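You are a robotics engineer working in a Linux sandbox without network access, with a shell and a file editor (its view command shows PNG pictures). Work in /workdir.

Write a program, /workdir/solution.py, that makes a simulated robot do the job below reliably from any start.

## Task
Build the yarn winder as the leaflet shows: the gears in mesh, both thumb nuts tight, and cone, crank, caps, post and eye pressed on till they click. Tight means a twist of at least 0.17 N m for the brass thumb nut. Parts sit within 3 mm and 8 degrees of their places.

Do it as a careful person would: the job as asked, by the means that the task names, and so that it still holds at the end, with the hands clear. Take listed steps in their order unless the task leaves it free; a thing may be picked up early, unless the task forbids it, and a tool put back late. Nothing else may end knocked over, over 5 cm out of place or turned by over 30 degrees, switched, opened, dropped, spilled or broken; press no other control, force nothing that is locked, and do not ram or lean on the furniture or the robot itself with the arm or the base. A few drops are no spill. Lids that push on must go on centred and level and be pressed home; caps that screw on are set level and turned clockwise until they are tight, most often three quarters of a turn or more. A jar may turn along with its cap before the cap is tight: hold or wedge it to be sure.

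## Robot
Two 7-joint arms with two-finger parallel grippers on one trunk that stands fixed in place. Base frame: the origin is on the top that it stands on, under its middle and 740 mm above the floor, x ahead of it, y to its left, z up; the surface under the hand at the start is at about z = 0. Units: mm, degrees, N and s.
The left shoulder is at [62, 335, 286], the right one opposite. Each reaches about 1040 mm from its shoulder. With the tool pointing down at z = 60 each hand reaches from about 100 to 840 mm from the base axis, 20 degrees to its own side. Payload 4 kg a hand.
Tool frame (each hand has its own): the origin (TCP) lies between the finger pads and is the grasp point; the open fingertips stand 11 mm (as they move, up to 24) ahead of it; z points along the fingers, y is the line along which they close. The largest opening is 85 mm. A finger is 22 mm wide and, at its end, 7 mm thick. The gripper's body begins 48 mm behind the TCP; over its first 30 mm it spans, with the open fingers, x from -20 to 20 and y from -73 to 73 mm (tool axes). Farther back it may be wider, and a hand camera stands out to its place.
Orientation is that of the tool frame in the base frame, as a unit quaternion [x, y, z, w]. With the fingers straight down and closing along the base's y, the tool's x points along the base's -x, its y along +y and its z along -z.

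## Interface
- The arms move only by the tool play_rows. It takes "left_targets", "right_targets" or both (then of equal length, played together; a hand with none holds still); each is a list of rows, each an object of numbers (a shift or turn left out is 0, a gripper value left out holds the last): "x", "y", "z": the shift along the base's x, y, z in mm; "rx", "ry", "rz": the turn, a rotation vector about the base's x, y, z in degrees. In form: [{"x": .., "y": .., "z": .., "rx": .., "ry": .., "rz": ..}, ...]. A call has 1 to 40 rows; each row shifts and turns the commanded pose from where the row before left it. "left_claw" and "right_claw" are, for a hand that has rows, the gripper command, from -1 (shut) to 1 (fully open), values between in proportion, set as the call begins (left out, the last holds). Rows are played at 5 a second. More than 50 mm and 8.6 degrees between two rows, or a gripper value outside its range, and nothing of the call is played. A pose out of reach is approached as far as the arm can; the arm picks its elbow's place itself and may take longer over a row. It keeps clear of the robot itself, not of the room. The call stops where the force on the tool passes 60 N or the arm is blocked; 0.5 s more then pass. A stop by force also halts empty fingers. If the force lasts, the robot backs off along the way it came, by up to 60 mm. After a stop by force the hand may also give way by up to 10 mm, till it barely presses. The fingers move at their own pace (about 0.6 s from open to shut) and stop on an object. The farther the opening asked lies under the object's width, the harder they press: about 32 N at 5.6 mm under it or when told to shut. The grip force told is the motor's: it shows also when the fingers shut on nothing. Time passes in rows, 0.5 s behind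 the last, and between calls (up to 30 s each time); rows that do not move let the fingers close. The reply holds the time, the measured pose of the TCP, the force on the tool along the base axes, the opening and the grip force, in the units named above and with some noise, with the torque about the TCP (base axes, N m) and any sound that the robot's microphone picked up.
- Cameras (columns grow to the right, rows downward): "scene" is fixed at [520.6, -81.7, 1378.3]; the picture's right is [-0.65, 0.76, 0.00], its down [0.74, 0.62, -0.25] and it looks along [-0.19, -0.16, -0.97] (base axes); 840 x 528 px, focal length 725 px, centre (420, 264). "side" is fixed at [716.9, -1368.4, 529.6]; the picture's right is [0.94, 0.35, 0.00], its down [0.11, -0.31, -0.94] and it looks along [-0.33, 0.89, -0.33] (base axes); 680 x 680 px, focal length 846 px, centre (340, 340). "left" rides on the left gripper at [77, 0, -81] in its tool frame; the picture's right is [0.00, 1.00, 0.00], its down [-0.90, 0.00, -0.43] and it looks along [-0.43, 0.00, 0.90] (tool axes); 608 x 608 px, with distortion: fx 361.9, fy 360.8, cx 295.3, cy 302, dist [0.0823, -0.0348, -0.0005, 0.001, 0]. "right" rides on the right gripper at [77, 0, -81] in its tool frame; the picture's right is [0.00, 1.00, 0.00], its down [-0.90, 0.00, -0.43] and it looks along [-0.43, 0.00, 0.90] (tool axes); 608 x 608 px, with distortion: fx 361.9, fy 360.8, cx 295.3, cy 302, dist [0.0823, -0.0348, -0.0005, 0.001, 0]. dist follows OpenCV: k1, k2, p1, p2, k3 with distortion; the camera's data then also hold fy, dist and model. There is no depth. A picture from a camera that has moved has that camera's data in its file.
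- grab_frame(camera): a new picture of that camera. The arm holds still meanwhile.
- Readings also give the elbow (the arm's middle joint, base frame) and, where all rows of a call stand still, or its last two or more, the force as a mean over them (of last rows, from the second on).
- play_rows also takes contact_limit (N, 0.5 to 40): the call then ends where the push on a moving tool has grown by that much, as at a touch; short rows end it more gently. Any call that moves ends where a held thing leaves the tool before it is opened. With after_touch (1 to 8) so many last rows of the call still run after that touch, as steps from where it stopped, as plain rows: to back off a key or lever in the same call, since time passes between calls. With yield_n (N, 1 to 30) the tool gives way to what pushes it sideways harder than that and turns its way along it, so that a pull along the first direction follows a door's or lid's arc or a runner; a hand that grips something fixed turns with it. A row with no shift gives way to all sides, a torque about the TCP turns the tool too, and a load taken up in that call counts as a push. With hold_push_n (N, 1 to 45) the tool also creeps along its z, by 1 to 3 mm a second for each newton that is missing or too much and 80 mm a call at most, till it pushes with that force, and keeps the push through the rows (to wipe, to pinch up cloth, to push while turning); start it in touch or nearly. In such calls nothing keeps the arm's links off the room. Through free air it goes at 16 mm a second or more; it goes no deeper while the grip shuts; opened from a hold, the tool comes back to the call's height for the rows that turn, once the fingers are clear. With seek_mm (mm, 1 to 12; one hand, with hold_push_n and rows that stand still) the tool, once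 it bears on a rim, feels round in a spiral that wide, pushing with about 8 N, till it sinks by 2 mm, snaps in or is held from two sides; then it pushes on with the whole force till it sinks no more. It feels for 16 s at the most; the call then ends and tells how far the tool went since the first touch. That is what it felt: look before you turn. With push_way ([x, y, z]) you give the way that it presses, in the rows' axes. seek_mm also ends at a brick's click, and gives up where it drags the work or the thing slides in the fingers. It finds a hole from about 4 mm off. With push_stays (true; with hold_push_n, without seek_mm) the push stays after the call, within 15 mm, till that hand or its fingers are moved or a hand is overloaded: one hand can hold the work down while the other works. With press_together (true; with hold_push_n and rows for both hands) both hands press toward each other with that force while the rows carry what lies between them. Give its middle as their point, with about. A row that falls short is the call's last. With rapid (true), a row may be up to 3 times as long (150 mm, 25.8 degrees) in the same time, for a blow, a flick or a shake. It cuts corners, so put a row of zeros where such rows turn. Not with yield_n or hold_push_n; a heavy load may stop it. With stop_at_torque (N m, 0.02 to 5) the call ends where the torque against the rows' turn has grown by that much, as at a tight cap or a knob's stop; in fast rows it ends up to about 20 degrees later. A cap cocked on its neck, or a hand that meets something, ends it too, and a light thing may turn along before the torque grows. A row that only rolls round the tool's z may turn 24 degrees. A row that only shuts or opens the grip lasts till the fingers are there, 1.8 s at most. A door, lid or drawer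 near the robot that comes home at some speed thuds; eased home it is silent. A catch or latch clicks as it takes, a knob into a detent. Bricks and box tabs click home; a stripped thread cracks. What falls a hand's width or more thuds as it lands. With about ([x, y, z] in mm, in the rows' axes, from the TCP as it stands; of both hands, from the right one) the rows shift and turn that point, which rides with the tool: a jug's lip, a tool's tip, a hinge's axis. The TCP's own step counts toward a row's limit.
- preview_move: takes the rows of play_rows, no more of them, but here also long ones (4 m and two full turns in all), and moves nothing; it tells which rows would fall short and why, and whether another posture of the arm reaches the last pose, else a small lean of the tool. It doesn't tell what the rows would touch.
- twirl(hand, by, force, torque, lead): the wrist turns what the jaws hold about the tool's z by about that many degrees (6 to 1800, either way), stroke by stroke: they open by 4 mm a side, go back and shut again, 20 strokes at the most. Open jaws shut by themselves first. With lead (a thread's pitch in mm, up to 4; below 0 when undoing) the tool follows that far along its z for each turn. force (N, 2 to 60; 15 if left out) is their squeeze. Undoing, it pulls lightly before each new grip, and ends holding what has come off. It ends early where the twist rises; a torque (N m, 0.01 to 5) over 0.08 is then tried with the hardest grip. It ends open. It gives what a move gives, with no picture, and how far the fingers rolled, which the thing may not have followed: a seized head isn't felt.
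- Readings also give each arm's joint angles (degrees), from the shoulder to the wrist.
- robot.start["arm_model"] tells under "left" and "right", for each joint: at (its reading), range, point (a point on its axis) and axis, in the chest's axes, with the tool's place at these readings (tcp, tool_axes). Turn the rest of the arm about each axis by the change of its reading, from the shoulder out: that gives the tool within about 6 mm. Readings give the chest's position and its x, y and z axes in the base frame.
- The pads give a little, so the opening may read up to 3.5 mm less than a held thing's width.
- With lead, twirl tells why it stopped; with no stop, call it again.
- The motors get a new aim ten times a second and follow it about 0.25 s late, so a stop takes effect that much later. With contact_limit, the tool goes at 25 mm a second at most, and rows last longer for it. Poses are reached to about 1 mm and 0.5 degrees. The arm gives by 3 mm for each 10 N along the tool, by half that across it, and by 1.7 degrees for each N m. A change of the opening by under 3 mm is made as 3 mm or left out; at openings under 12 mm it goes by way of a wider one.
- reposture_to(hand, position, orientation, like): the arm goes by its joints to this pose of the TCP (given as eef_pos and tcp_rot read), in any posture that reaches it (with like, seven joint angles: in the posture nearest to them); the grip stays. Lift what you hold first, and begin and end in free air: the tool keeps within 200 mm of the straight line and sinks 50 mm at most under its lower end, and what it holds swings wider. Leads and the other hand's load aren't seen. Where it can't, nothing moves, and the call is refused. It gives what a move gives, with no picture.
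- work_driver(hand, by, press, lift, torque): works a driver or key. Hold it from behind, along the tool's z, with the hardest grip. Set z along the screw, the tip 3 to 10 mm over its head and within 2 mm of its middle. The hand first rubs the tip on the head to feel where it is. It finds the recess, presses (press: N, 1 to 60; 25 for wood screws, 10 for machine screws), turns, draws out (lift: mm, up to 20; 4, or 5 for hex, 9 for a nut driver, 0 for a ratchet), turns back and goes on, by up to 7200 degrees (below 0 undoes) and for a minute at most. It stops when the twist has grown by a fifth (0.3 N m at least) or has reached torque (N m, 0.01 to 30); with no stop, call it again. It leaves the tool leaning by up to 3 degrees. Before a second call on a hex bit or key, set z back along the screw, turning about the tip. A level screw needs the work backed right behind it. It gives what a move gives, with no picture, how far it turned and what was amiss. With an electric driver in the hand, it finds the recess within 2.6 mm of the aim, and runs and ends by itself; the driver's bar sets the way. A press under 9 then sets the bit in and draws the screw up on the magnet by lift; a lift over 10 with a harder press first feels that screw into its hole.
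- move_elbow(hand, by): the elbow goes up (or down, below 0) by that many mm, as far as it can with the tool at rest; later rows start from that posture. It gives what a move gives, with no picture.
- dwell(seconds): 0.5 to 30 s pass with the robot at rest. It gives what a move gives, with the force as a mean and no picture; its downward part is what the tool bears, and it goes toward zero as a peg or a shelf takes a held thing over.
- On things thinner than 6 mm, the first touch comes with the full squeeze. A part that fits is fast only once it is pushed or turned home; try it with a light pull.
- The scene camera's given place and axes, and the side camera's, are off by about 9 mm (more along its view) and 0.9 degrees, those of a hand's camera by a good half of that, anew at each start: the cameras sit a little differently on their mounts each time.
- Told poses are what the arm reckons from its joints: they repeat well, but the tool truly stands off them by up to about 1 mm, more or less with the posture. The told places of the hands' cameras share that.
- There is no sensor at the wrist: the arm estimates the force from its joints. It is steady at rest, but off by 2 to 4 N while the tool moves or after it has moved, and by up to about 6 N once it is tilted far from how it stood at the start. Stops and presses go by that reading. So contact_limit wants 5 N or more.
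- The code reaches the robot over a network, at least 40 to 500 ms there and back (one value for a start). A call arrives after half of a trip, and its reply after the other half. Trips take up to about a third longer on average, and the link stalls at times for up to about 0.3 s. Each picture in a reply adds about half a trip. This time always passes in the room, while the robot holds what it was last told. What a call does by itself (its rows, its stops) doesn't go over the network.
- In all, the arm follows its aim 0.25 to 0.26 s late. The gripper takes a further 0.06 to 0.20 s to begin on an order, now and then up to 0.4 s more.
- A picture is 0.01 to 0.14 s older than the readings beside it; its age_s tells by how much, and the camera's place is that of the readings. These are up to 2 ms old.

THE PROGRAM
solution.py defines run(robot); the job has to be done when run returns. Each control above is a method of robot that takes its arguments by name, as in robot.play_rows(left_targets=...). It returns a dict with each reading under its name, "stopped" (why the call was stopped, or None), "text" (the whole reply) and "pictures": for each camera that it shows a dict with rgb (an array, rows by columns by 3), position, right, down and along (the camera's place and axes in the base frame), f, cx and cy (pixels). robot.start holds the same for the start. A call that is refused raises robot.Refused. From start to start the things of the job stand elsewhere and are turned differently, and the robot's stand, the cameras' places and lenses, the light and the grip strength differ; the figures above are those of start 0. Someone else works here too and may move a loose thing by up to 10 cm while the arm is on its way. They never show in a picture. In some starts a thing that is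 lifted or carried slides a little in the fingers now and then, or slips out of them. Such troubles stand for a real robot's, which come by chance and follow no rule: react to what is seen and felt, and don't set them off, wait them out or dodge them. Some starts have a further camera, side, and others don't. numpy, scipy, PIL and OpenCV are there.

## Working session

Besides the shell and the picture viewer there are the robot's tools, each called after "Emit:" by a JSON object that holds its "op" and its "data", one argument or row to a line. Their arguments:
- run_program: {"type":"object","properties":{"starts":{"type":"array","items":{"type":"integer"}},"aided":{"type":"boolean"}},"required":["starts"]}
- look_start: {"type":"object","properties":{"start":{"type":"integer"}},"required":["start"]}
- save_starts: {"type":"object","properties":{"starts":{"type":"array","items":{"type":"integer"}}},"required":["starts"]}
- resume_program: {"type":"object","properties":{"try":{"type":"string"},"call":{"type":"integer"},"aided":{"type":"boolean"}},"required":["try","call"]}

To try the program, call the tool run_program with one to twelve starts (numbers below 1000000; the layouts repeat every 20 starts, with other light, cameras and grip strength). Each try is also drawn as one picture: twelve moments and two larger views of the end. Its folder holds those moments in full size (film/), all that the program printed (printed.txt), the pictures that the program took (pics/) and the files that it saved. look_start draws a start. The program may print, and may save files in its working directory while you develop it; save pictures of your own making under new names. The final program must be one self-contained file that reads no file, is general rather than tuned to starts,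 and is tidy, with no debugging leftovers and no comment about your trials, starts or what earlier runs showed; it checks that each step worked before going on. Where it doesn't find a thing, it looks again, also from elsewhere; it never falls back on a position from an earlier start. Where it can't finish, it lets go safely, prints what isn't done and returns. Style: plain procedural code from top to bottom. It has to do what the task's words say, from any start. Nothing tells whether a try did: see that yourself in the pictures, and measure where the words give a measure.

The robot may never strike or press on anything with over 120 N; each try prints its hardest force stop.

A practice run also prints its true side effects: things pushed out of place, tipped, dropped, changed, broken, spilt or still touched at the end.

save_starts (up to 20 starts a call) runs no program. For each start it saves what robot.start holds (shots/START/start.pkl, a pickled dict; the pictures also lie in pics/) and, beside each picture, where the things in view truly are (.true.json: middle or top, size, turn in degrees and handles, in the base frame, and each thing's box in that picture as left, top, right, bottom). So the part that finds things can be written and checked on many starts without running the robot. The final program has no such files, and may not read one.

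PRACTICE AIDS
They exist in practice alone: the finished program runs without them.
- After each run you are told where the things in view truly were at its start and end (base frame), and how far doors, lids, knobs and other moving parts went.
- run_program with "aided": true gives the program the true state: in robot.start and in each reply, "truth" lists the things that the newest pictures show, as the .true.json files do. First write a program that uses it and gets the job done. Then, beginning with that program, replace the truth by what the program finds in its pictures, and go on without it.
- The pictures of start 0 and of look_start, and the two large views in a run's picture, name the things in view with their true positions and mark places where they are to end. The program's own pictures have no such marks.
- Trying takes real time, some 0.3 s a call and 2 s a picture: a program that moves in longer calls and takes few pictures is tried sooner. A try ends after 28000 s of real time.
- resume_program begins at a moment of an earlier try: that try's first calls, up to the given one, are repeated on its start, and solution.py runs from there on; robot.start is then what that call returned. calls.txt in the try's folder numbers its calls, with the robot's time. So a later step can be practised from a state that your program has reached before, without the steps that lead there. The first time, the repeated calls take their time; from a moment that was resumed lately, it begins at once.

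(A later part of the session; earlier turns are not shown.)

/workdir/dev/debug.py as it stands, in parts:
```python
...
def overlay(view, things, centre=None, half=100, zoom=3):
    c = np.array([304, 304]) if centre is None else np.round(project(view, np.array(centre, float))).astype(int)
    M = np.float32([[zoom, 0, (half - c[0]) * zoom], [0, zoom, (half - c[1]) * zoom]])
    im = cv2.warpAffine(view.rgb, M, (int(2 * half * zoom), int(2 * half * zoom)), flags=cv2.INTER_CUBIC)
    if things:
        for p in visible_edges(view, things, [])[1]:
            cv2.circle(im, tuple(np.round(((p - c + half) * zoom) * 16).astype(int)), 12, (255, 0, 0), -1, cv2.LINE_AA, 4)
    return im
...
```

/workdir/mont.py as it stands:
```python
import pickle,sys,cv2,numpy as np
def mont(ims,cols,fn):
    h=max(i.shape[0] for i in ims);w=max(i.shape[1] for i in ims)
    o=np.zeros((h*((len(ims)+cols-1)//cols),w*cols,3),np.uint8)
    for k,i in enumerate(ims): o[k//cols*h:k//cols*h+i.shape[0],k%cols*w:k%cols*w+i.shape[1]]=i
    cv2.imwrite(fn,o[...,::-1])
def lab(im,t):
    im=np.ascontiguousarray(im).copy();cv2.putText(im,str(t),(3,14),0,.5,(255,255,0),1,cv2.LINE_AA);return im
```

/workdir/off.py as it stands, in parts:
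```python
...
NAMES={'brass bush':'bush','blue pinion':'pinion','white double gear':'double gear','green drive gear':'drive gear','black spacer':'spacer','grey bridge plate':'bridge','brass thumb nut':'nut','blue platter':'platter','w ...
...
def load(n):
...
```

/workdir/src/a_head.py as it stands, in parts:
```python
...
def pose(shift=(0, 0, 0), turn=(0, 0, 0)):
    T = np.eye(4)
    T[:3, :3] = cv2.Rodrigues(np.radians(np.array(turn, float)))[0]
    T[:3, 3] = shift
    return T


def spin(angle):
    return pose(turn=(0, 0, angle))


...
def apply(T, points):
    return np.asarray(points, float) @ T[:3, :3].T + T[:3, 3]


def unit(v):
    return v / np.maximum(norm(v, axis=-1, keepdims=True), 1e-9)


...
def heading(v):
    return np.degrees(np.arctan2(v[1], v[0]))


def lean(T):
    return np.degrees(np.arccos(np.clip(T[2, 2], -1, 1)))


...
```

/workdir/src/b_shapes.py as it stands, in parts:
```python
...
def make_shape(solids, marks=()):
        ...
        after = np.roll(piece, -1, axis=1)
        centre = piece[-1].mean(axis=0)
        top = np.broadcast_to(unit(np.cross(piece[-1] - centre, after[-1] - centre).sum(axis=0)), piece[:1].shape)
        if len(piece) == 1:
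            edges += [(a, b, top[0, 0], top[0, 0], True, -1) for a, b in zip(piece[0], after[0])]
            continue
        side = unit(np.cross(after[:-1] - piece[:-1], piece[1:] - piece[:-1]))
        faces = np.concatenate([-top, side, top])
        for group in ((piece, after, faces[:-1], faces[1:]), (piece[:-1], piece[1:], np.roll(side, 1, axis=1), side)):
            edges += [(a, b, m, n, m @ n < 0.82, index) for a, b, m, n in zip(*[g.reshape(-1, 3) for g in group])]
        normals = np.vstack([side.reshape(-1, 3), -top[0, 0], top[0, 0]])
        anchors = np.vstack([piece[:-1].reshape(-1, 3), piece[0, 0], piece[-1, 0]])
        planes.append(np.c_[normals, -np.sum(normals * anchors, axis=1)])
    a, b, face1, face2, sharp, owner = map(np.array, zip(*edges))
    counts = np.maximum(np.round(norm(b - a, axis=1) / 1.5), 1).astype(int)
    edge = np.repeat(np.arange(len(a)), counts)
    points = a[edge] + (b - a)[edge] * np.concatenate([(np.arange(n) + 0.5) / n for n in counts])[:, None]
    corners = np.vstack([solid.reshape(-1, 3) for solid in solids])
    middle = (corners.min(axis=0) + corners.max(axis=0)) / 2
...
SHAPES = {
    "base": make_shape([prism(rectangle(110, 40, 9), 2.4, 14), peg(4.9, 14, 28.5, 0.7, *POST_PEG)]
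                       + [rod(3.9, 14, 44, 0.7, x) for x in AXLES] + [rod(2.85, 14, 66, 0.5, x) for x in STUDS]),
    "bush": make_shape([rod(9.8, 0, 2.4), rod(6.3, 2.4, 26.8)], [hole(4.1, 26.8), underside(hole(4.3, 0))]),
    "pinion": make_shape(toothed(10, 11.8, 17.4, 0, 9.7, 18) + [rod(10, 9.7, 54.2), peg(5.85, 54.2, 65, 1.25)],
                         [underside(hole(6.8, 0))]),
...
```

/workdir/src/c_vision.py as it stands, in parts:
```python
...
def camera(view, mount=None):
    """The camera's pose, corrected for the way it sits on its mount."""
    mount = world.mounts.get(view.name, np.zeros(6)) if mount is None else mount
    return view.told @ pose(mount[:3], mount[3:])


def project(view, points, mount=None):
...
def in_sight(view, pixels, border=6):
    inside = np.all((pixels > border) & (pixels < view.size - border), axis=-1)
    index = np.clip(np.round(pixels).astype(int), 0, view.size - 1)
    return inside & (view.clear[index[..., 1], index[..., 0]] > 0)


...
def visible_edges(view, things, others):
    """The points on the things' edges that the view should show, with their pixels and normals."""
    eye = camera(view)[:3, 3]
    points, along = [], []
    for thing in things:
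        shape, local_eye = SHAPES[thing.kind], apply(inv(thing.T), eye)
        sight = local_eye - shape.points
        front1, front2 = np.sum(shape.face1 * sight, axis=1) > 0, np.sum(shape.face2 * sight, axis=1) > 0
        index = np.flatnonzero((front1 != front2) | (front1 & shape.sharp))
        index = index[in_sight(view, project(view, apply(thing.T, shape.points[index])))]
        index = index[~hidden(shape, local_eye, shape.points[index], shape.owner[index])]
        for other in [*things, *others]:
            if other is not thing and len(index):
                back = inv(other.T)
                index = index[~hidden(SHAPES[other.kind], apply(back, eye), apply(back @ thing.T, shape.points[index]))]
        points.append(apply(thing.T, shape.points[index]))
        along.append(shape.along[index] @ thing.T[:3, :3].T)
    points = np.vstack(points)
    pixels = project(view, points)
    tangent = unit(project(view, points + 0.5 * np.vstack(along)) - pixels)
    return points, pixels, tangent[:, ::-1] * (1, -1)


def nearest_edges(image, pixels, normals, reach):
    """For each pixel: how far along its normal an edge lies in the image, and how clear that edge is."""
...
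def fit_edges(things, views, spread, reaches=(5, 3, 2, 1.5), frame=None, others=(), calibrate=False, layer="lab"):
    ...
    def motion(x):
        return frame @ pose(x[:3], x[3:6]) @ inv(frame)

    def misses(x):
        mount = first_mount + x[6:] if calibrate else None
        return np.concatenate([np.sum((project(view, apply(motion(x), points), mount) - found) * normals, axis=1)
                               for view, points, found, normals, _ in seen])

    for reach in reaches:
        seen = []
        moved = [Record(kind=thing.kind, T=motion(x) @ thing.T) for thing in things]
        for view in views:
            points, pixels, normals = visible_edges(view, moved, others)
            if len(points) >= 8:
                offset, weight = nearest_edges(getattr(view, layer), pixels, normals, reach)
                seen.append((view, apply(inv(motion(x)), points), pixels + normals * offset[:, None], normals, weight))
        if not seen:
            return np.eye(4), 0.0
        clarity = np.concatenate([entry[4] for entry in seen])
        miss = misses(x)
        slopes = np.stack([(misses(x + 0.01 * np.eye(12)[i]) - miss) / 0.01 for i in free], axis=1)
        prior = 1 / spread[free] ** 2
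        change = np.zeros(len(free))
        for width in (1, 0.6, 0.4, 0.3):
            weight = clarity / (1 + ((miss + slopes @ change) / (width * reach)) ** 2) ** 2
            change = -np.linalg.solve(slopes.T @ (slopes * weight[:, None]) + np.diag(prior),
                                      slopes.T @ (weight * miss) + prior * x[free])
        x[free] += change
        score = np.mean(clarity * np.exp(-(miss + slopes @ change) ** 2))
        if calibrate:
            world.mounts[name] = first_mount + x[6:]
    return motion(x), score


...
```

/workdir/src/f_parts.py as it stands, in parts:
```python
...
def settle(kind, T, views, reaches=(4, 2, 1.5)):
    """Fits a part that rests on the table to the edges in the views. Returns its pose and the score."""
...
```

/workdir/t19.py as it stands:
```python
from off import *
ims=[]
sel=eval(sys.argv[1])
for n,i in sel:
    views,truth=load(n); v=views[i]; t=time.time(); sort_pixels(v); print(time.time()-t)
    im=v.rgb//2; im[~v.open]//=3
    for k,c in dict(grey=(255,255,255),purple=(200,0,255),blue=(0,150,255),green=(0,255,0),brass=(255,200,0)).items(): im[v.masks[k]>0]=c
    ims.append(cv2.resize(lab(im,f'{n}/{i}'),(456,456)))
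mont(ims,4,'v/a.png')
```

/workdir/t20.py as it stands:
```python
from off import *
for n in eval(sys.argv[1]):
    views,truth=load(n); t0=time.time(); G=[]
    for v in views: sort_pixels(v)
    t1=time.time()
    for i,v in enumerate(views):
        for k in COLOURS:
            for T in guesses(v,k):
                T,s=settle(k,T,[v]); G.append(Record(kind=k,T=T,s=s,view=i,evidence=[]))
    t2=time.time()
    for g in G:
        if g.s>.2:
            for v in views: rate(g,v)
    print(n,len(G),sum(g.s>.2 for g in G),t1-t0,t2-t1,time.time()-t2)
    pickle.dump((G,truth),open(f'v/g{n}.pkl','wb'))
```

```bash
cd /workdir && export OMP_NUM_THREADS=1 OPENBLAS_NUM_THREADS=1; (timeout 560 python3 t20.py "[0,2,9,7]" & timeout 560 python3 t20.py "[6,18,17,1]"; wait)
cat > t22.py <<'EOF'
from off import *
def rank(g):
    if not g.evidence: return 0,0,0,0
    w,f,s=np.array(g.evidence).T
    return (w*f*s).sum()/(w.sum()+.15), w.sum(), (w*f).sum()/w.sum(), (w*s).sum()/w.sum()
for n in eval(sys.argv[1]):
    G,truth=pickle.load(open(f'v/g{n}.pkl','rb'))
    for g in G: g.r=rank(g); g.c=apply(g.T,SHAPES[g.kind].middle)
    G.sort(key=lambda g:-g.r[0]); A=[]; print('== start',n)
    for g in G:
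        if g.r[0]<.1: break
        near=[a for a in A if norm(a.c[:2]-g.c[:2])<max(22,.6*SHAPES[a.kind].radius)]
        if near:
            a=near[0]
            if not a.second and (a.kind!=g.kind or abs(lean(a.T)-lean(g.T))>20): a.second=g
        else: g.second=None; A.append(g)
    for a in A:
        t=[e for e in truth if norm(np.array(e['centre'][:2])-a.c[:2])<15]
        ok='ok' if t and NAMES[t[0]['name']]==a.kind else ('--' if not t else 'WRONG '+t[0]['name'])
        s=a.second
        if ok!='ok' or a.r[0]<.35 or (s and s.r[0]>.7*a.r[0]) or '-v' in sys.argv: print(f"{a.kind:12s}{lean(a.T):4.0f} {a.c[:2].round()} r %.2f w %.1f fit %.2f s %.2f"%a.r,ok,s and f"| {s.kind} {lean(s.T):.0f} {s.r[0]:.2f}")
    print(len(A),'missing',[e['name'] for e in truth if not any(norm(np.array(e['centre'][:2])-a.c[:2])<15 for a in A)])
EOF
python3 t22.py "[0,2,9,7,6,18,17,1]"
```

```text
0 804 612 6.7036638259887695 68.10394930839539 43.18611478805542
2 651 478 4.495541572570801 62.08330059051514 33.59523630142212
9 692 466 4.789961576461792 69.76380753517151 36.891231298446655
7 633 474 4.149415731430054 53.7588951587677 27.913606643676758
6 753 503 6.8395304679870605 71.77586531639099 36.980239391326904
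18 721 499 3.8536605834960938 59.08756899833679 37.281989097595215
17 690 498 5.308126926422119 77.36114478111267 39.55412697792053
1 731 549 4.25974178314209 64.45860028266907 36.27929353713989
== start 0
green cap      0 [280.  63.] r 0.78 w 3.3 fit 0.98 s 0.83 -- | green cap 180 0.64
end cap        0 [ 615. -318.] r 0.65 w 2.6 fit 0.93 s 0.74 ok | end cap 180 0.55
eye           90 [ 532. -198.] r 0.49 w 5.0 fit 0.93 s 0.54 -- | green cap 90 0.25
crank         90 [ 431. -524.] r 0.40 w 1.4 fit 0.67 s 0.66 -- None
cone          96 [130.  -9.] r 0.28 w 0.2 fit 0.89 s 0.52 ok | bush 98 0.12
post           0 [319. 168.] r 0.27 w 2.6 fit 0.87 s 0.33 -- | grip 90 0.18
bridge         0 [424. -98.] r 0.20 w 7.9 fit 0.49 s 0.36 ok | end cap 90 0.17
platter       90 [ 144. -124.] r 0.18 w 0.4 fit 0.79 s 0.32 -- None
grip          90 [106. -25.] r 0.15 w 1.4 fit 0.59 s 0.27 -- None
end cap       90 [386. -54.] r 0.14 w 9.0 fit 0.51 s 0.20 -- | end cap 180 0.12
end cap       90 [367. -73.] r 0.11 w 11.1 fit 0.44 s 0.22 -- None
double gear  180 [ 139. -178.] r 0.11 w 1.1 fit 0.50 s 0.22 -- None
post          92 [  76. -197.] r 0.11 w 1.1 fit 0.50 s 0.21 -- None
grip           0 [148.  16.] r 0.11 w 1.4 fit 0.46 s 0.26 -- | spacer 90 0.10
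platter      180 [ 187. -109.] r 0.10 w 3.5 fit 0.58 s 0.14 -- None
28 missing []
== start 2
green cap      0 [495.  27.] r 0.76 w 2.3 fit 0.97 s 0.84 -- | green cap 180 0.62
crank         90 [  65. -465.] r 0.41 w 2.4 fit 0.78 s 0.56 -- None
eye           90 [ 166. -494.] r 0.41 w 2.6 fit 0.75 s 0.58 -- | eye 0 0.27
double gear    0 [453. 143.] r 0.29 w 2.3 fit 0.87 s 0.35 ok | double gear 123 0.18
end cap       90 [ 696. -464.] r 0.27 w 1.1 fit 0.62 s 0.49 -- | post 92 0.14
drive gear     0 [ 505. -604.] r 0.27 w 1.4 fit 0.89 s 0.33 ok | eye 90 0.13
end cap       90 [ 490. -254.] r 0.18 w 5.5 fit 0.64 s 0.27 -- | end cap 180 0.16
end cap       90 [ 459. -268.] r 0.18 w 8.4 fit 0.57 s 0.31 -- | end cap 0 0.11
end cap      180 [ 487. -169.] r 0.13 w 6.5 fit 0.57 s 0.20 -- | end cap 90 0.13
post           0 [427. -31.] r 0.13 w 3.2 fit 0.65 s 0.20 -- None
end cap      180 [ 486. -209.] r 0.13 w 6.3 fit 0.51 s 0.19 WRONG grey bridge plate | end cap 90 0.11
grip          90 [ 540. -421.] r 0.12 w 1.2 fit 0.41 s 0.22 -- None
spacer        90 [ -55. -449.] r 0.11 w 0.2 fit 0.68 s 0.26 -- None
end cap       90 [ 463. -161.] r 0.11 w 6.5 fit 0.40 s 0.21 -- None
eye           86 [ 525. -618.] r 0.10 w 1.5 fit 0.43 s 0.28 -- None
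28 missing []
== start 9
nut            0 [ 122. -173.] r 0.64 w 4.6 fit 0.95 s 0.70 ok | nut 180 0.45
green cap      0 [   4. -128.] r 0.56 w 3.0 fit 0.76 s 0.77 -- | green cap 180 0.45
eye           90 [ 357. -403.] r 0.45 w 2.2 fit 0.94 s 0.52 -- | green cap 0 0.22
crank         90 [ 265. -564.] r 0.36 w 1.4 fit 0.74 s 0.54 -- None
end cap       90 [-157.  298.] r 0.21 w 0.3 fit 0.57 s 0.53 -- None
post           0 [352. 194.] r 0.18 w 2.0 fit 0.85 s 0.23 -- | end cap 90 0.12
end cap      180 [ 383. -114.] r 0.16 w 5.7 fit 0.60 s 0.22 WRONG grey bridge plate | end cap 90 0.13
end cap       90 [362. -61.] r 0.14 w 6.5 fit 0.55 s 0.24 -- | spacer 90 0.13
end cap       90 [ 374. -159.] r 0.14 w 8.2 fit 0.54 s 0.20 -- | end cap 180 0.11
end cap       90 [385. -71.] r 0.11 w 5.8 fit 0.54 s 0.16 -- None
24 missing []
== start 7
green cap      0 [438. -94.] r 0.65 w 2.5 fit 0.97 s 0.71 -- | green cap 180 0.43
spacer         0 [ 754. -502.] r 0.56 w 1.6 fit 0.93 s 0.67 ok | end cap 180 0.41
crank         90 [ 462. -502.] r 0.50 w 2.3 fit 0.83 s 0.64 -- None
eye           90 [ 366. -535.] r 0.50 w 1.4 fit 0.82 s 0.67 -- | green cap 0 0.24
end cap       90 [ 588. -287.] r 0.27 w 7.9 fit 0.79 s 0.35 -- | end cap 0 0.23
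post           0 [380. -49.] r 0.23 w 1.5 fit 0.87 s 0.28 -- | end cap 0 0.10
bridge         0 [ 560. -234.] r 0.20 w 5.8 fit 0.40 s 0.42 ok | end cap 0 0.15
end cap      180 [ 357. -475.] r 0.17 w 2.1 fit 0.39 s 0.24 -- | end cap 0 0.15
grip          90 [ 283. -210.] r 0.13 w 3.8 fit 0.40 s 0.24 -- None
spacer        90 [ 287. -715.] r 0.12 w 0.2 fit 0.87 s 0.26 -- None
grip          90 [ 451. -882.] r 0.11 w 0.2 fit 0.85 s 0.21 -- None
25 missing []
== start 6
green cap      0 [ 102. -125.] r 0.59 w 4.0 fit 0.81 s 0.76 -- | green cap 180 0.39
end cap        0 [ 469. -449.] r 0.48 w 1.6 fit 0.90 s 0.58 ok | end cap 180 0.34
spacer         0 [ 246. -468.] r 0.46 w 2.5 fit 0.80 s 0.59 ok | end cap 0 0.33
eye           90 [ 267. -299.] r 0.44 w 7.1 fit 0.90 s 0.50 -- | eye 0 0.20
crank         90 [ 415. -374.] r 0.34 w 1.6 fit 0.76 s 0.47 -- None
double gear    0 [ 93. 169.] r 0.30 w 2.2 fit 0.90 s 0.35 ok | double gear 123 0.14
cone          96 [446.  -9.] r 0.29 w 4.2 fit 0.65 s 0.37 ok None
post           0 [448.  71.] r 0.22 w 1.4 fit 0.83 s 0.30 -- | grip 0 0.13
pinion         0 [515. 113.] r 0.16 w 1.8 fit 0.75 s 0.24 ok None
spacer        90 [-102.  117.] r 0.16 w 0.4 fit 0.72 s 0.29 -- | grip 90 0.12
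end cap       90 [ 439. -122.] r 0.14 w 6.8 fit 0.56 s 0.20 -- | end cap 180 0.12
grip          90 [415.  -4.] r 0.14 w 4.2 fit 0.43 s 0.21 -- None
end cap       90 [ 411. -221.] r 0.13 w 7.9 fit 0.56 s 0.25 -- None
end cap      180 [ 434. -163.] r 0.13 w 7.1 fit 0.57 s 0.19 WRONG grey bridge plate | end cap 90 0.12
spacer        90 [-104. -116.] r 0.13 w 0.5 fit 0.63 s 0.27 -- None
grip          90 [-103.  195.] r 0.13 w 0.2 fit 0.73 s 0.35 -- None
end cap       90 [ 433. -205.] r 0.12 w 6.7 fit 0.58 s 0.18 -- | cone 96 0.11
end cap       90 [479.  10.] r 0.11 w 3.7 fit 0.31 s 0.17 -- None
eye           86 [ 259. -526.] r 0.11 w 2.0 fit 0.42 s 0.23 -- None
end cap        0 [ 414. -113.] r 0.10 w 9.1 fit 0.53 s 0.19 -- None
30 missing []
== start 18
green cap      0 [120. 125.] r 0.72 w 2.3 fit 0.98 s 0.78 -- | green cap 180 0.57
eye           90 [ 690. -269.] r 0.54 w 1.7 fit 0.95 s 0.61 -- | eye 0 0.29
post           0 [201. 149.] r 0.29 w 1.7 fit 0.92 s 0.34 -- None
bush          98 [ 633. -113.] r 0.26 w 0.4 fit 0.77 s 0.46 -- | end cap 90 0.14
spacer        90 [653. -99.] r 0.17 w 0.7 fit 0.63 s 0.33 -- None
end cap       90 [446. -49.] r 0.16 w 6.9 fit 0.67 s 0.21 -- | end cap 180 0.16
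end cap       90 [388.  14.] r 0.14 w 7.8 fit 0.66 s 0.19 -- | end cap 180 0.13
end cap       90 [418. -18.] r 0.14 w 7.3 fit 0.57 s 0.23 WRONG grey bridge plate | end cap 180 0.13
grip           0 [235. 143.] r 0.12 w 1.6 fit 0.39 s 0.16 -- None
spacer        90 [ 117. -479.] r 0.12 w 0.3 fit 0.69 s 0.28 -- None
end cap       90 [444. -76.] r 0.12 w 7.9 fit 0.53 s 0.20 -- None
grip          90 [ 137. -102.] r 0.10 w 4.0 fit 0.44 s 0.23 -- None
27 missing []
== start 17
end cap        0 [ 239. -231.] r 0.66 w 1.9 fit 0.90 s 0.79 ok | end cap 180 0.52
green cap      0 [432. 339.] r 0.54 w 1.4 fit 0.82 s 0.74 -- | green cap 180 0.39
crank         90 [115. -55.] r 0.47 w 6.5 fit 0.79 s 0.61 -- None
eye           90 [ -10. -162.] r 0.37 w 3.2 fit 0.68 s 0.57 -- | green cap 0 0.19
cone          96 [-31. 207.] r 0.34 w 2.8 fit 0.78 s 0.46 ok | grip 90 0.12
spacer        90 [-205.  550.] r 0.27 w 0.2 fit 0.94 s 0.48 -- None
post           0 [344. 284.] r 0.24 w 0.7 fit 0.83 s 0.34 -- None
end cap       90 [339.  50.] r 0.16 w 5.7 fit 0.53 s 0.24 -- | end cap 180 0.13
end cap       90 [341.  90.] r 0.14 w 5.5 fit 0.62 s 0.21 -- | spacer 90 0.13
end cap       90 [312.  86.] r 0.14 w 7.4 fit 0.56 s 0.25 -- | end cap 0 0.11
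spacer        90 [-204.  375.] r 0.13 w 0.6 fit 0.61 s 0.26 -- None
grip          90 [-10. 223.] r 0.13 w 3.6 fit 0.55 s 0.25 -- | grip 0 0.10
double gear  180 [168. 361.] r 0.13 w 1.9 fit 0.48 s 0.18 -- None
end cap       90 [340.  -0.] r 0.11 w 3.7 fit 0.38 s 0.12 -- None
end cap       90 [-63. 211.] r 0.11 w 2.5 fit 0.35 s 0.19 -- | end cap 0 0.10
28 missing ['grey bridge plate']
== start 1
green cap      0 [ 205. -318.] r 0.69 w 7.1 fit 0.94 s 0.75 -- | green cap 180 0.52
eye           90 [ 266. -651.] r 0.50 w 1.7 fit 0.89 s 0.60 -- | green cap 0 0.21
crank         90 [ 117. -621.] r 0.46 w 2.6 fit 0.77 s 0.63 -- | crank 144 0.10
post           0 [384. -80.] r 0.27 w 0.7 fit 0.91 s 0.36 -- | grip 90 0.19
end cap       90 [ 412. -420.] r 0.25 w 7.6 fit 0.72 s 0.32 -- | end cap 0 0.20
end cap       90 [ 411. -310.] r 0.15 w 9.2 fit 0.47 s 0.26 -- | end cap 0 0.10
cone          96 [ 414. -172.] r 0.13 w 4.7 fit 0.61 s 0.21 ok | grip 90 0.10
end cap       90 [ 440. -406.] r 0.11 w 6.8 fit 0.52 s 0.16 -- | end cap 180 0.10
22 missing ['grey bridge plate']
```

```bash
cd /workdir && cat > t23.py <<'EOF'
from off import *
ims=[]
for n,p in ((2,(427,-31)),(0,(319,168)),(6,(448,71)),(18,(201,149)),(9,(352,194)),(7,(380,-49))):
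    views,truth=load(n); vs=[v for v in views if in_sight(v,project(v,np.array([[*p,0],[*p,100]])),15).all()]
    vs.sort(key=lambda v:norm(camera(v)[:3,3]-(*p,50))); vs=vs[:3]
    r=[settle('post',pose((*p,0))@spin(y),vs,(7,4,2,1.5)) for y in range(0,90,15)]; print(n,[(round(heading(T[:3,0])%90),round(float(s),2)) for T,s in r])
    T=max(r,key=lambda x:x[1])[0]
    for v in vs[:1]:
        ims+=[overlay(v,t,(*p,50),75,3) for t in ([],[Record(kind='post',T=T)])]
mont(ims,4,'v/a.png')
EOF
OMP_NUM_THREADS=1 python3 t23.py
```

```text
2 [(12, 0.22), (28, 0.24), (36, 0.25), (41, 0.22), (60, 0.18), (87, 0.19)]
0 [(21, 0.34), (24, 0.4), (25, 0.4), (25, 0.4), (42, 0.27), (4, 0.33)]
6 [(20, 0.4), (20, 0.4), (21, 0.37), (26, 0.36), (66, 0.23), (18, 0.38)]
18 [(18, 0.32), (22, 0.33), (22, 0.33), (40, 0.3), (62, 0.21), (74, 0.19)]
9 [(73, 0.25), (86, 0.25), (20, 0.14), (71, 0.25), (71, 0.25), (72, 0.25)]
7 [(84, 0.26), (23, 0.43), (32, 0.3), (37, 0.26), (59, 0.29), (77, 0.26)]
```

View /workdir/v/a.png

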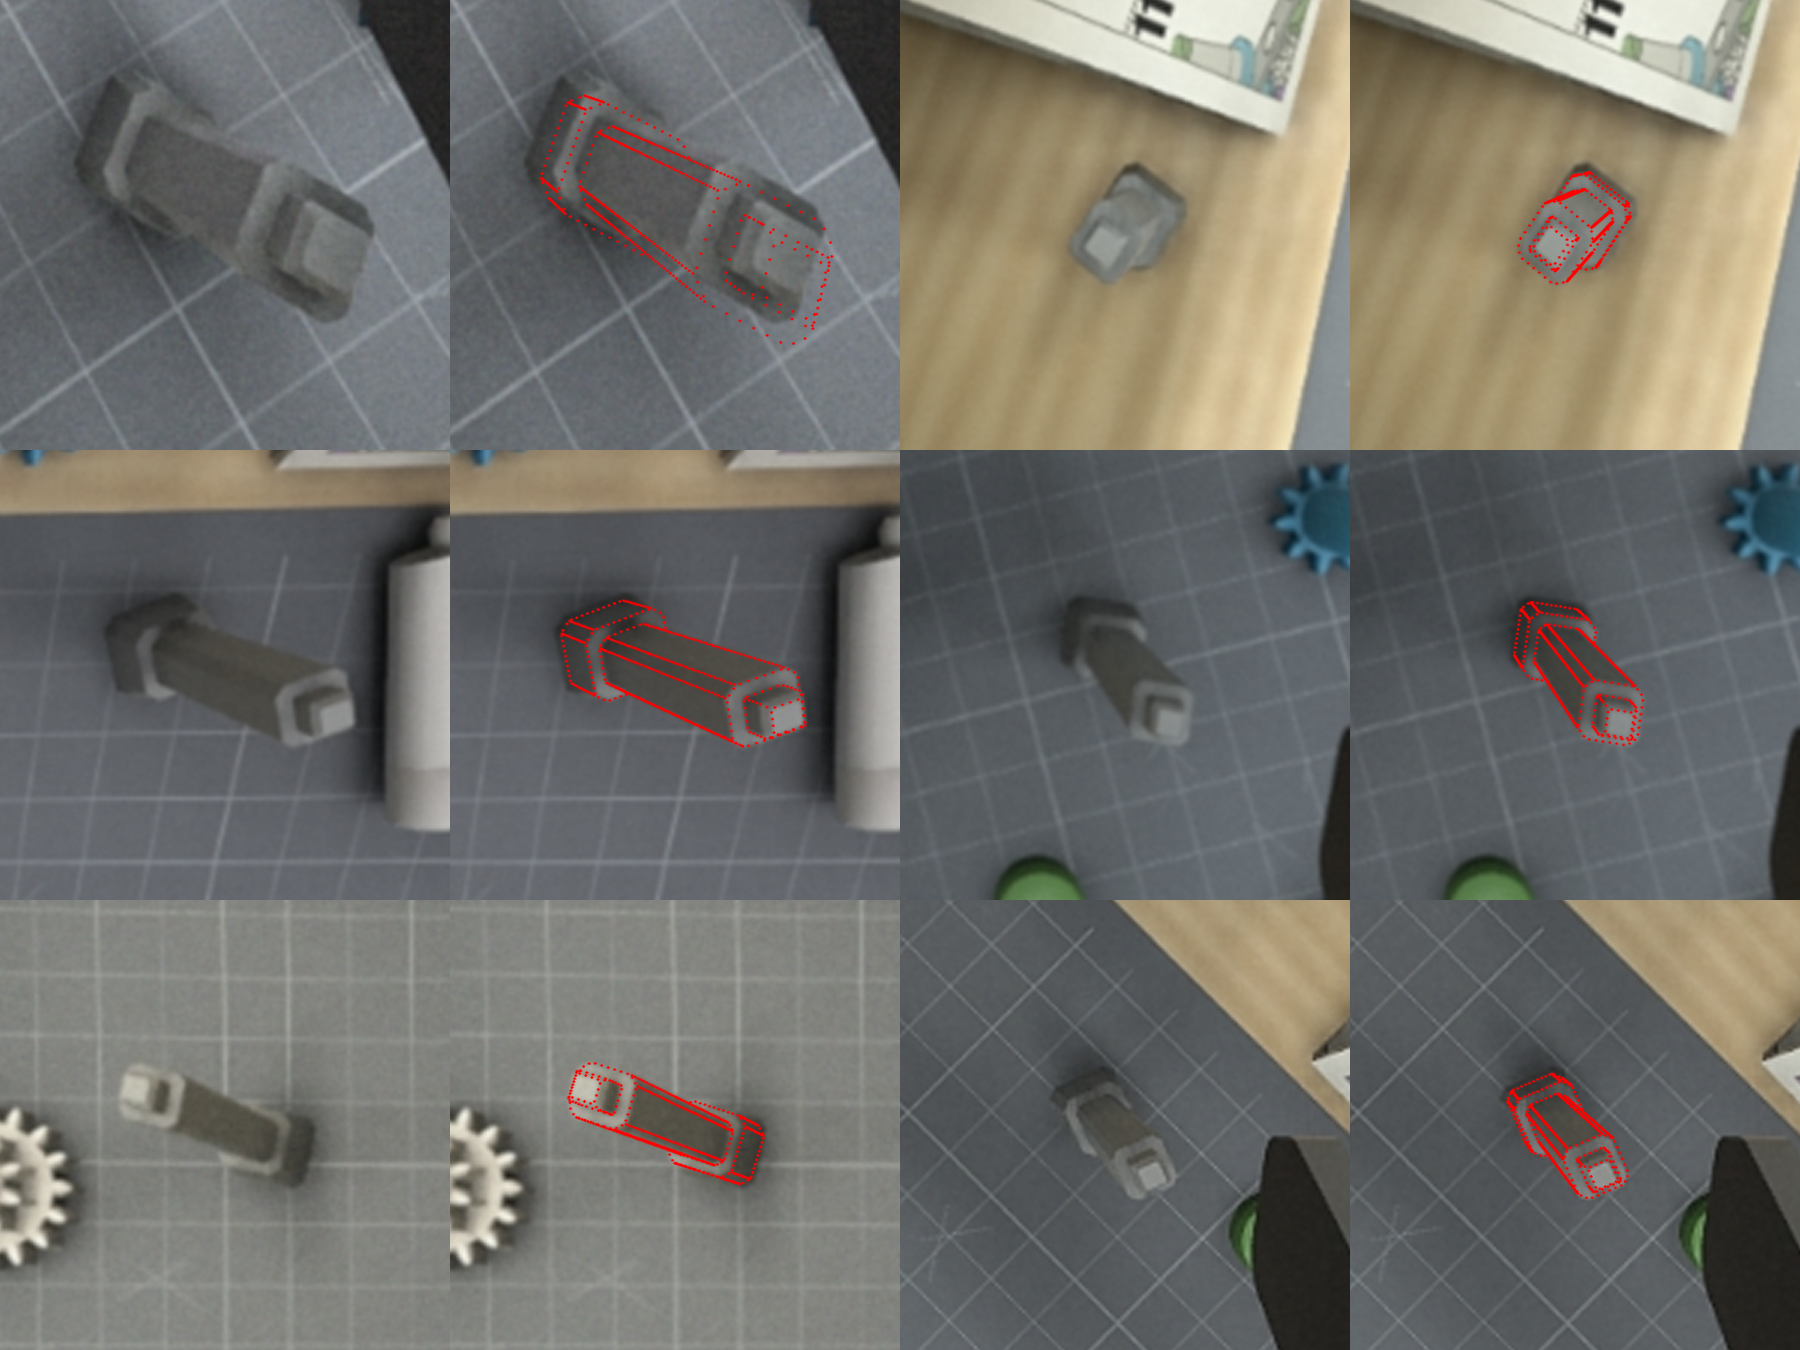

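```bash
cd /workdir && python3 - <<'EOF'
s=open('src/c_vision.py').read()
s=s.replace('''"""The points on the things' edges that the view should show, with their pixels and normals."""''','''"""The points on the things' edges that the view should show: also their pixels, normals and foreshortening."""''')
s=s.replace('''    points = np.vstack(points)
    pixels = project(view, points)
    tangent = unit(project(view, points + 0.5 * np.vstack(along)) - pixels)
    return points, pixels, tangent[:, ::-1] * (1, -1)
''','''    points, along = np.vstack(points), np.vstack(along)
    pixels = project(view, points)
    tangent = unit(project(view, points + 0.5 * along) - pixels)
    return points, pixels, tangent[:, ::-1] * (1, -1), norm(np.cross(along, unit(points - eye)), axis=1)
''')
s=s.replace('''            points, pixels, normals = visible_edges(view, moved, others)
            if len(points) >= 8:
                offset, weight = nearest_edges(getattr(view, layer), pixels, normals, reach)
                seen.append((view, apply(inv(motion(x)), points), pixels + normals * offset[:, None], normals, weight))
''','''            points, pixels, normals, length = visible_edges(view, moved, others)
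            if len(points) >= 8:
                offset, weight = nearest_edges(getattr(view, layer), pixels, normals, reach)
                seen.append((view, apply(inv(motion(x)), points), pixels + normals * offset[:, None], normals))
                weights.append([weight * length, length])
''')
s=s.replace("        seen = []\n","        seen, weights = [], []\n").replace("for view, points, found, normals, _ in seen","for view, points, found, normals in seen")
s=s.replace("        clarity = np.concatenate([entry[4] for entry in seen])\n","        clarity, length = np.hstack(weights)\n")
s=s.replace("score = np.mean(clarity * np.exp(-(miss + slopes @ change) ** 2))","score = np.sum(clarity * np.exp(-(miss + slopes @ change) ** 2)) / length.sum()")
open('src/c_vision.py','w').write(s)
s=open('src/b_shapes.py').read()
s=s.replace('''        for group in ((piece, after, faces[:-1], faces[1:]), (piece[:-1], piece[1:], np.roll(side, 1, axis=1), side)):
            edges += [(a, b, m, n, m @ n < 0.82, index) for a, b, m, n in zip(*[g.reshape(-1, 3) for g in group])]
''','''        rims, ribs = (piece, after, faces[:-1], faces[1:]), (piece[:-1], piece[1:], np.roll(side, 1, axis=1), side)
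        for group, blunt in ((rims, 0.82), (ribs, 0.6)):
            edges += [(a, b, m, n, m @ n < blunt, index) for a, b, m, n in zip(*[g.reshape(-1, 3) for g in group])]
''')
open('src/b_shapes.py','w').write(s)
EOF
OMP_NUM_THREADS=1 python3 t23.py; python3 t19.py "((0,0),(0,2),(1,0),(1,2),(17,0),(17,1),(7,0),(7,3))" >/dev/null
```

```text
2 [(1, 0.25), (14, 0.3), (32, 0.24), (40, 0.25), (50, 0.23), (84, 0.23)]
0 [(21, 0.44), (24, 0.44), (25, 0.44), (26, 0.44), (46, 0.29), (80, 0.28)]
6 [(18, 0.5), (20, 0.52), (22, 0.51), (25, 0.49), (45, 0.33), (9, 0.41)]
18 [(18, 0.41), (20, 0.42), (23, 0.42), (28, 0.4), (59, 0.25), (66, 0.24)]
9 [(77, 0.27), (88, 0.29), (21, 0.21), (64, 0.27), (69, 0.29), (71, 0.29)]
7 [(5, 0.4), (23, 0.58), (31, 0.35), (34, 0.35), (73, 0.31), (77, 0.31)]
```

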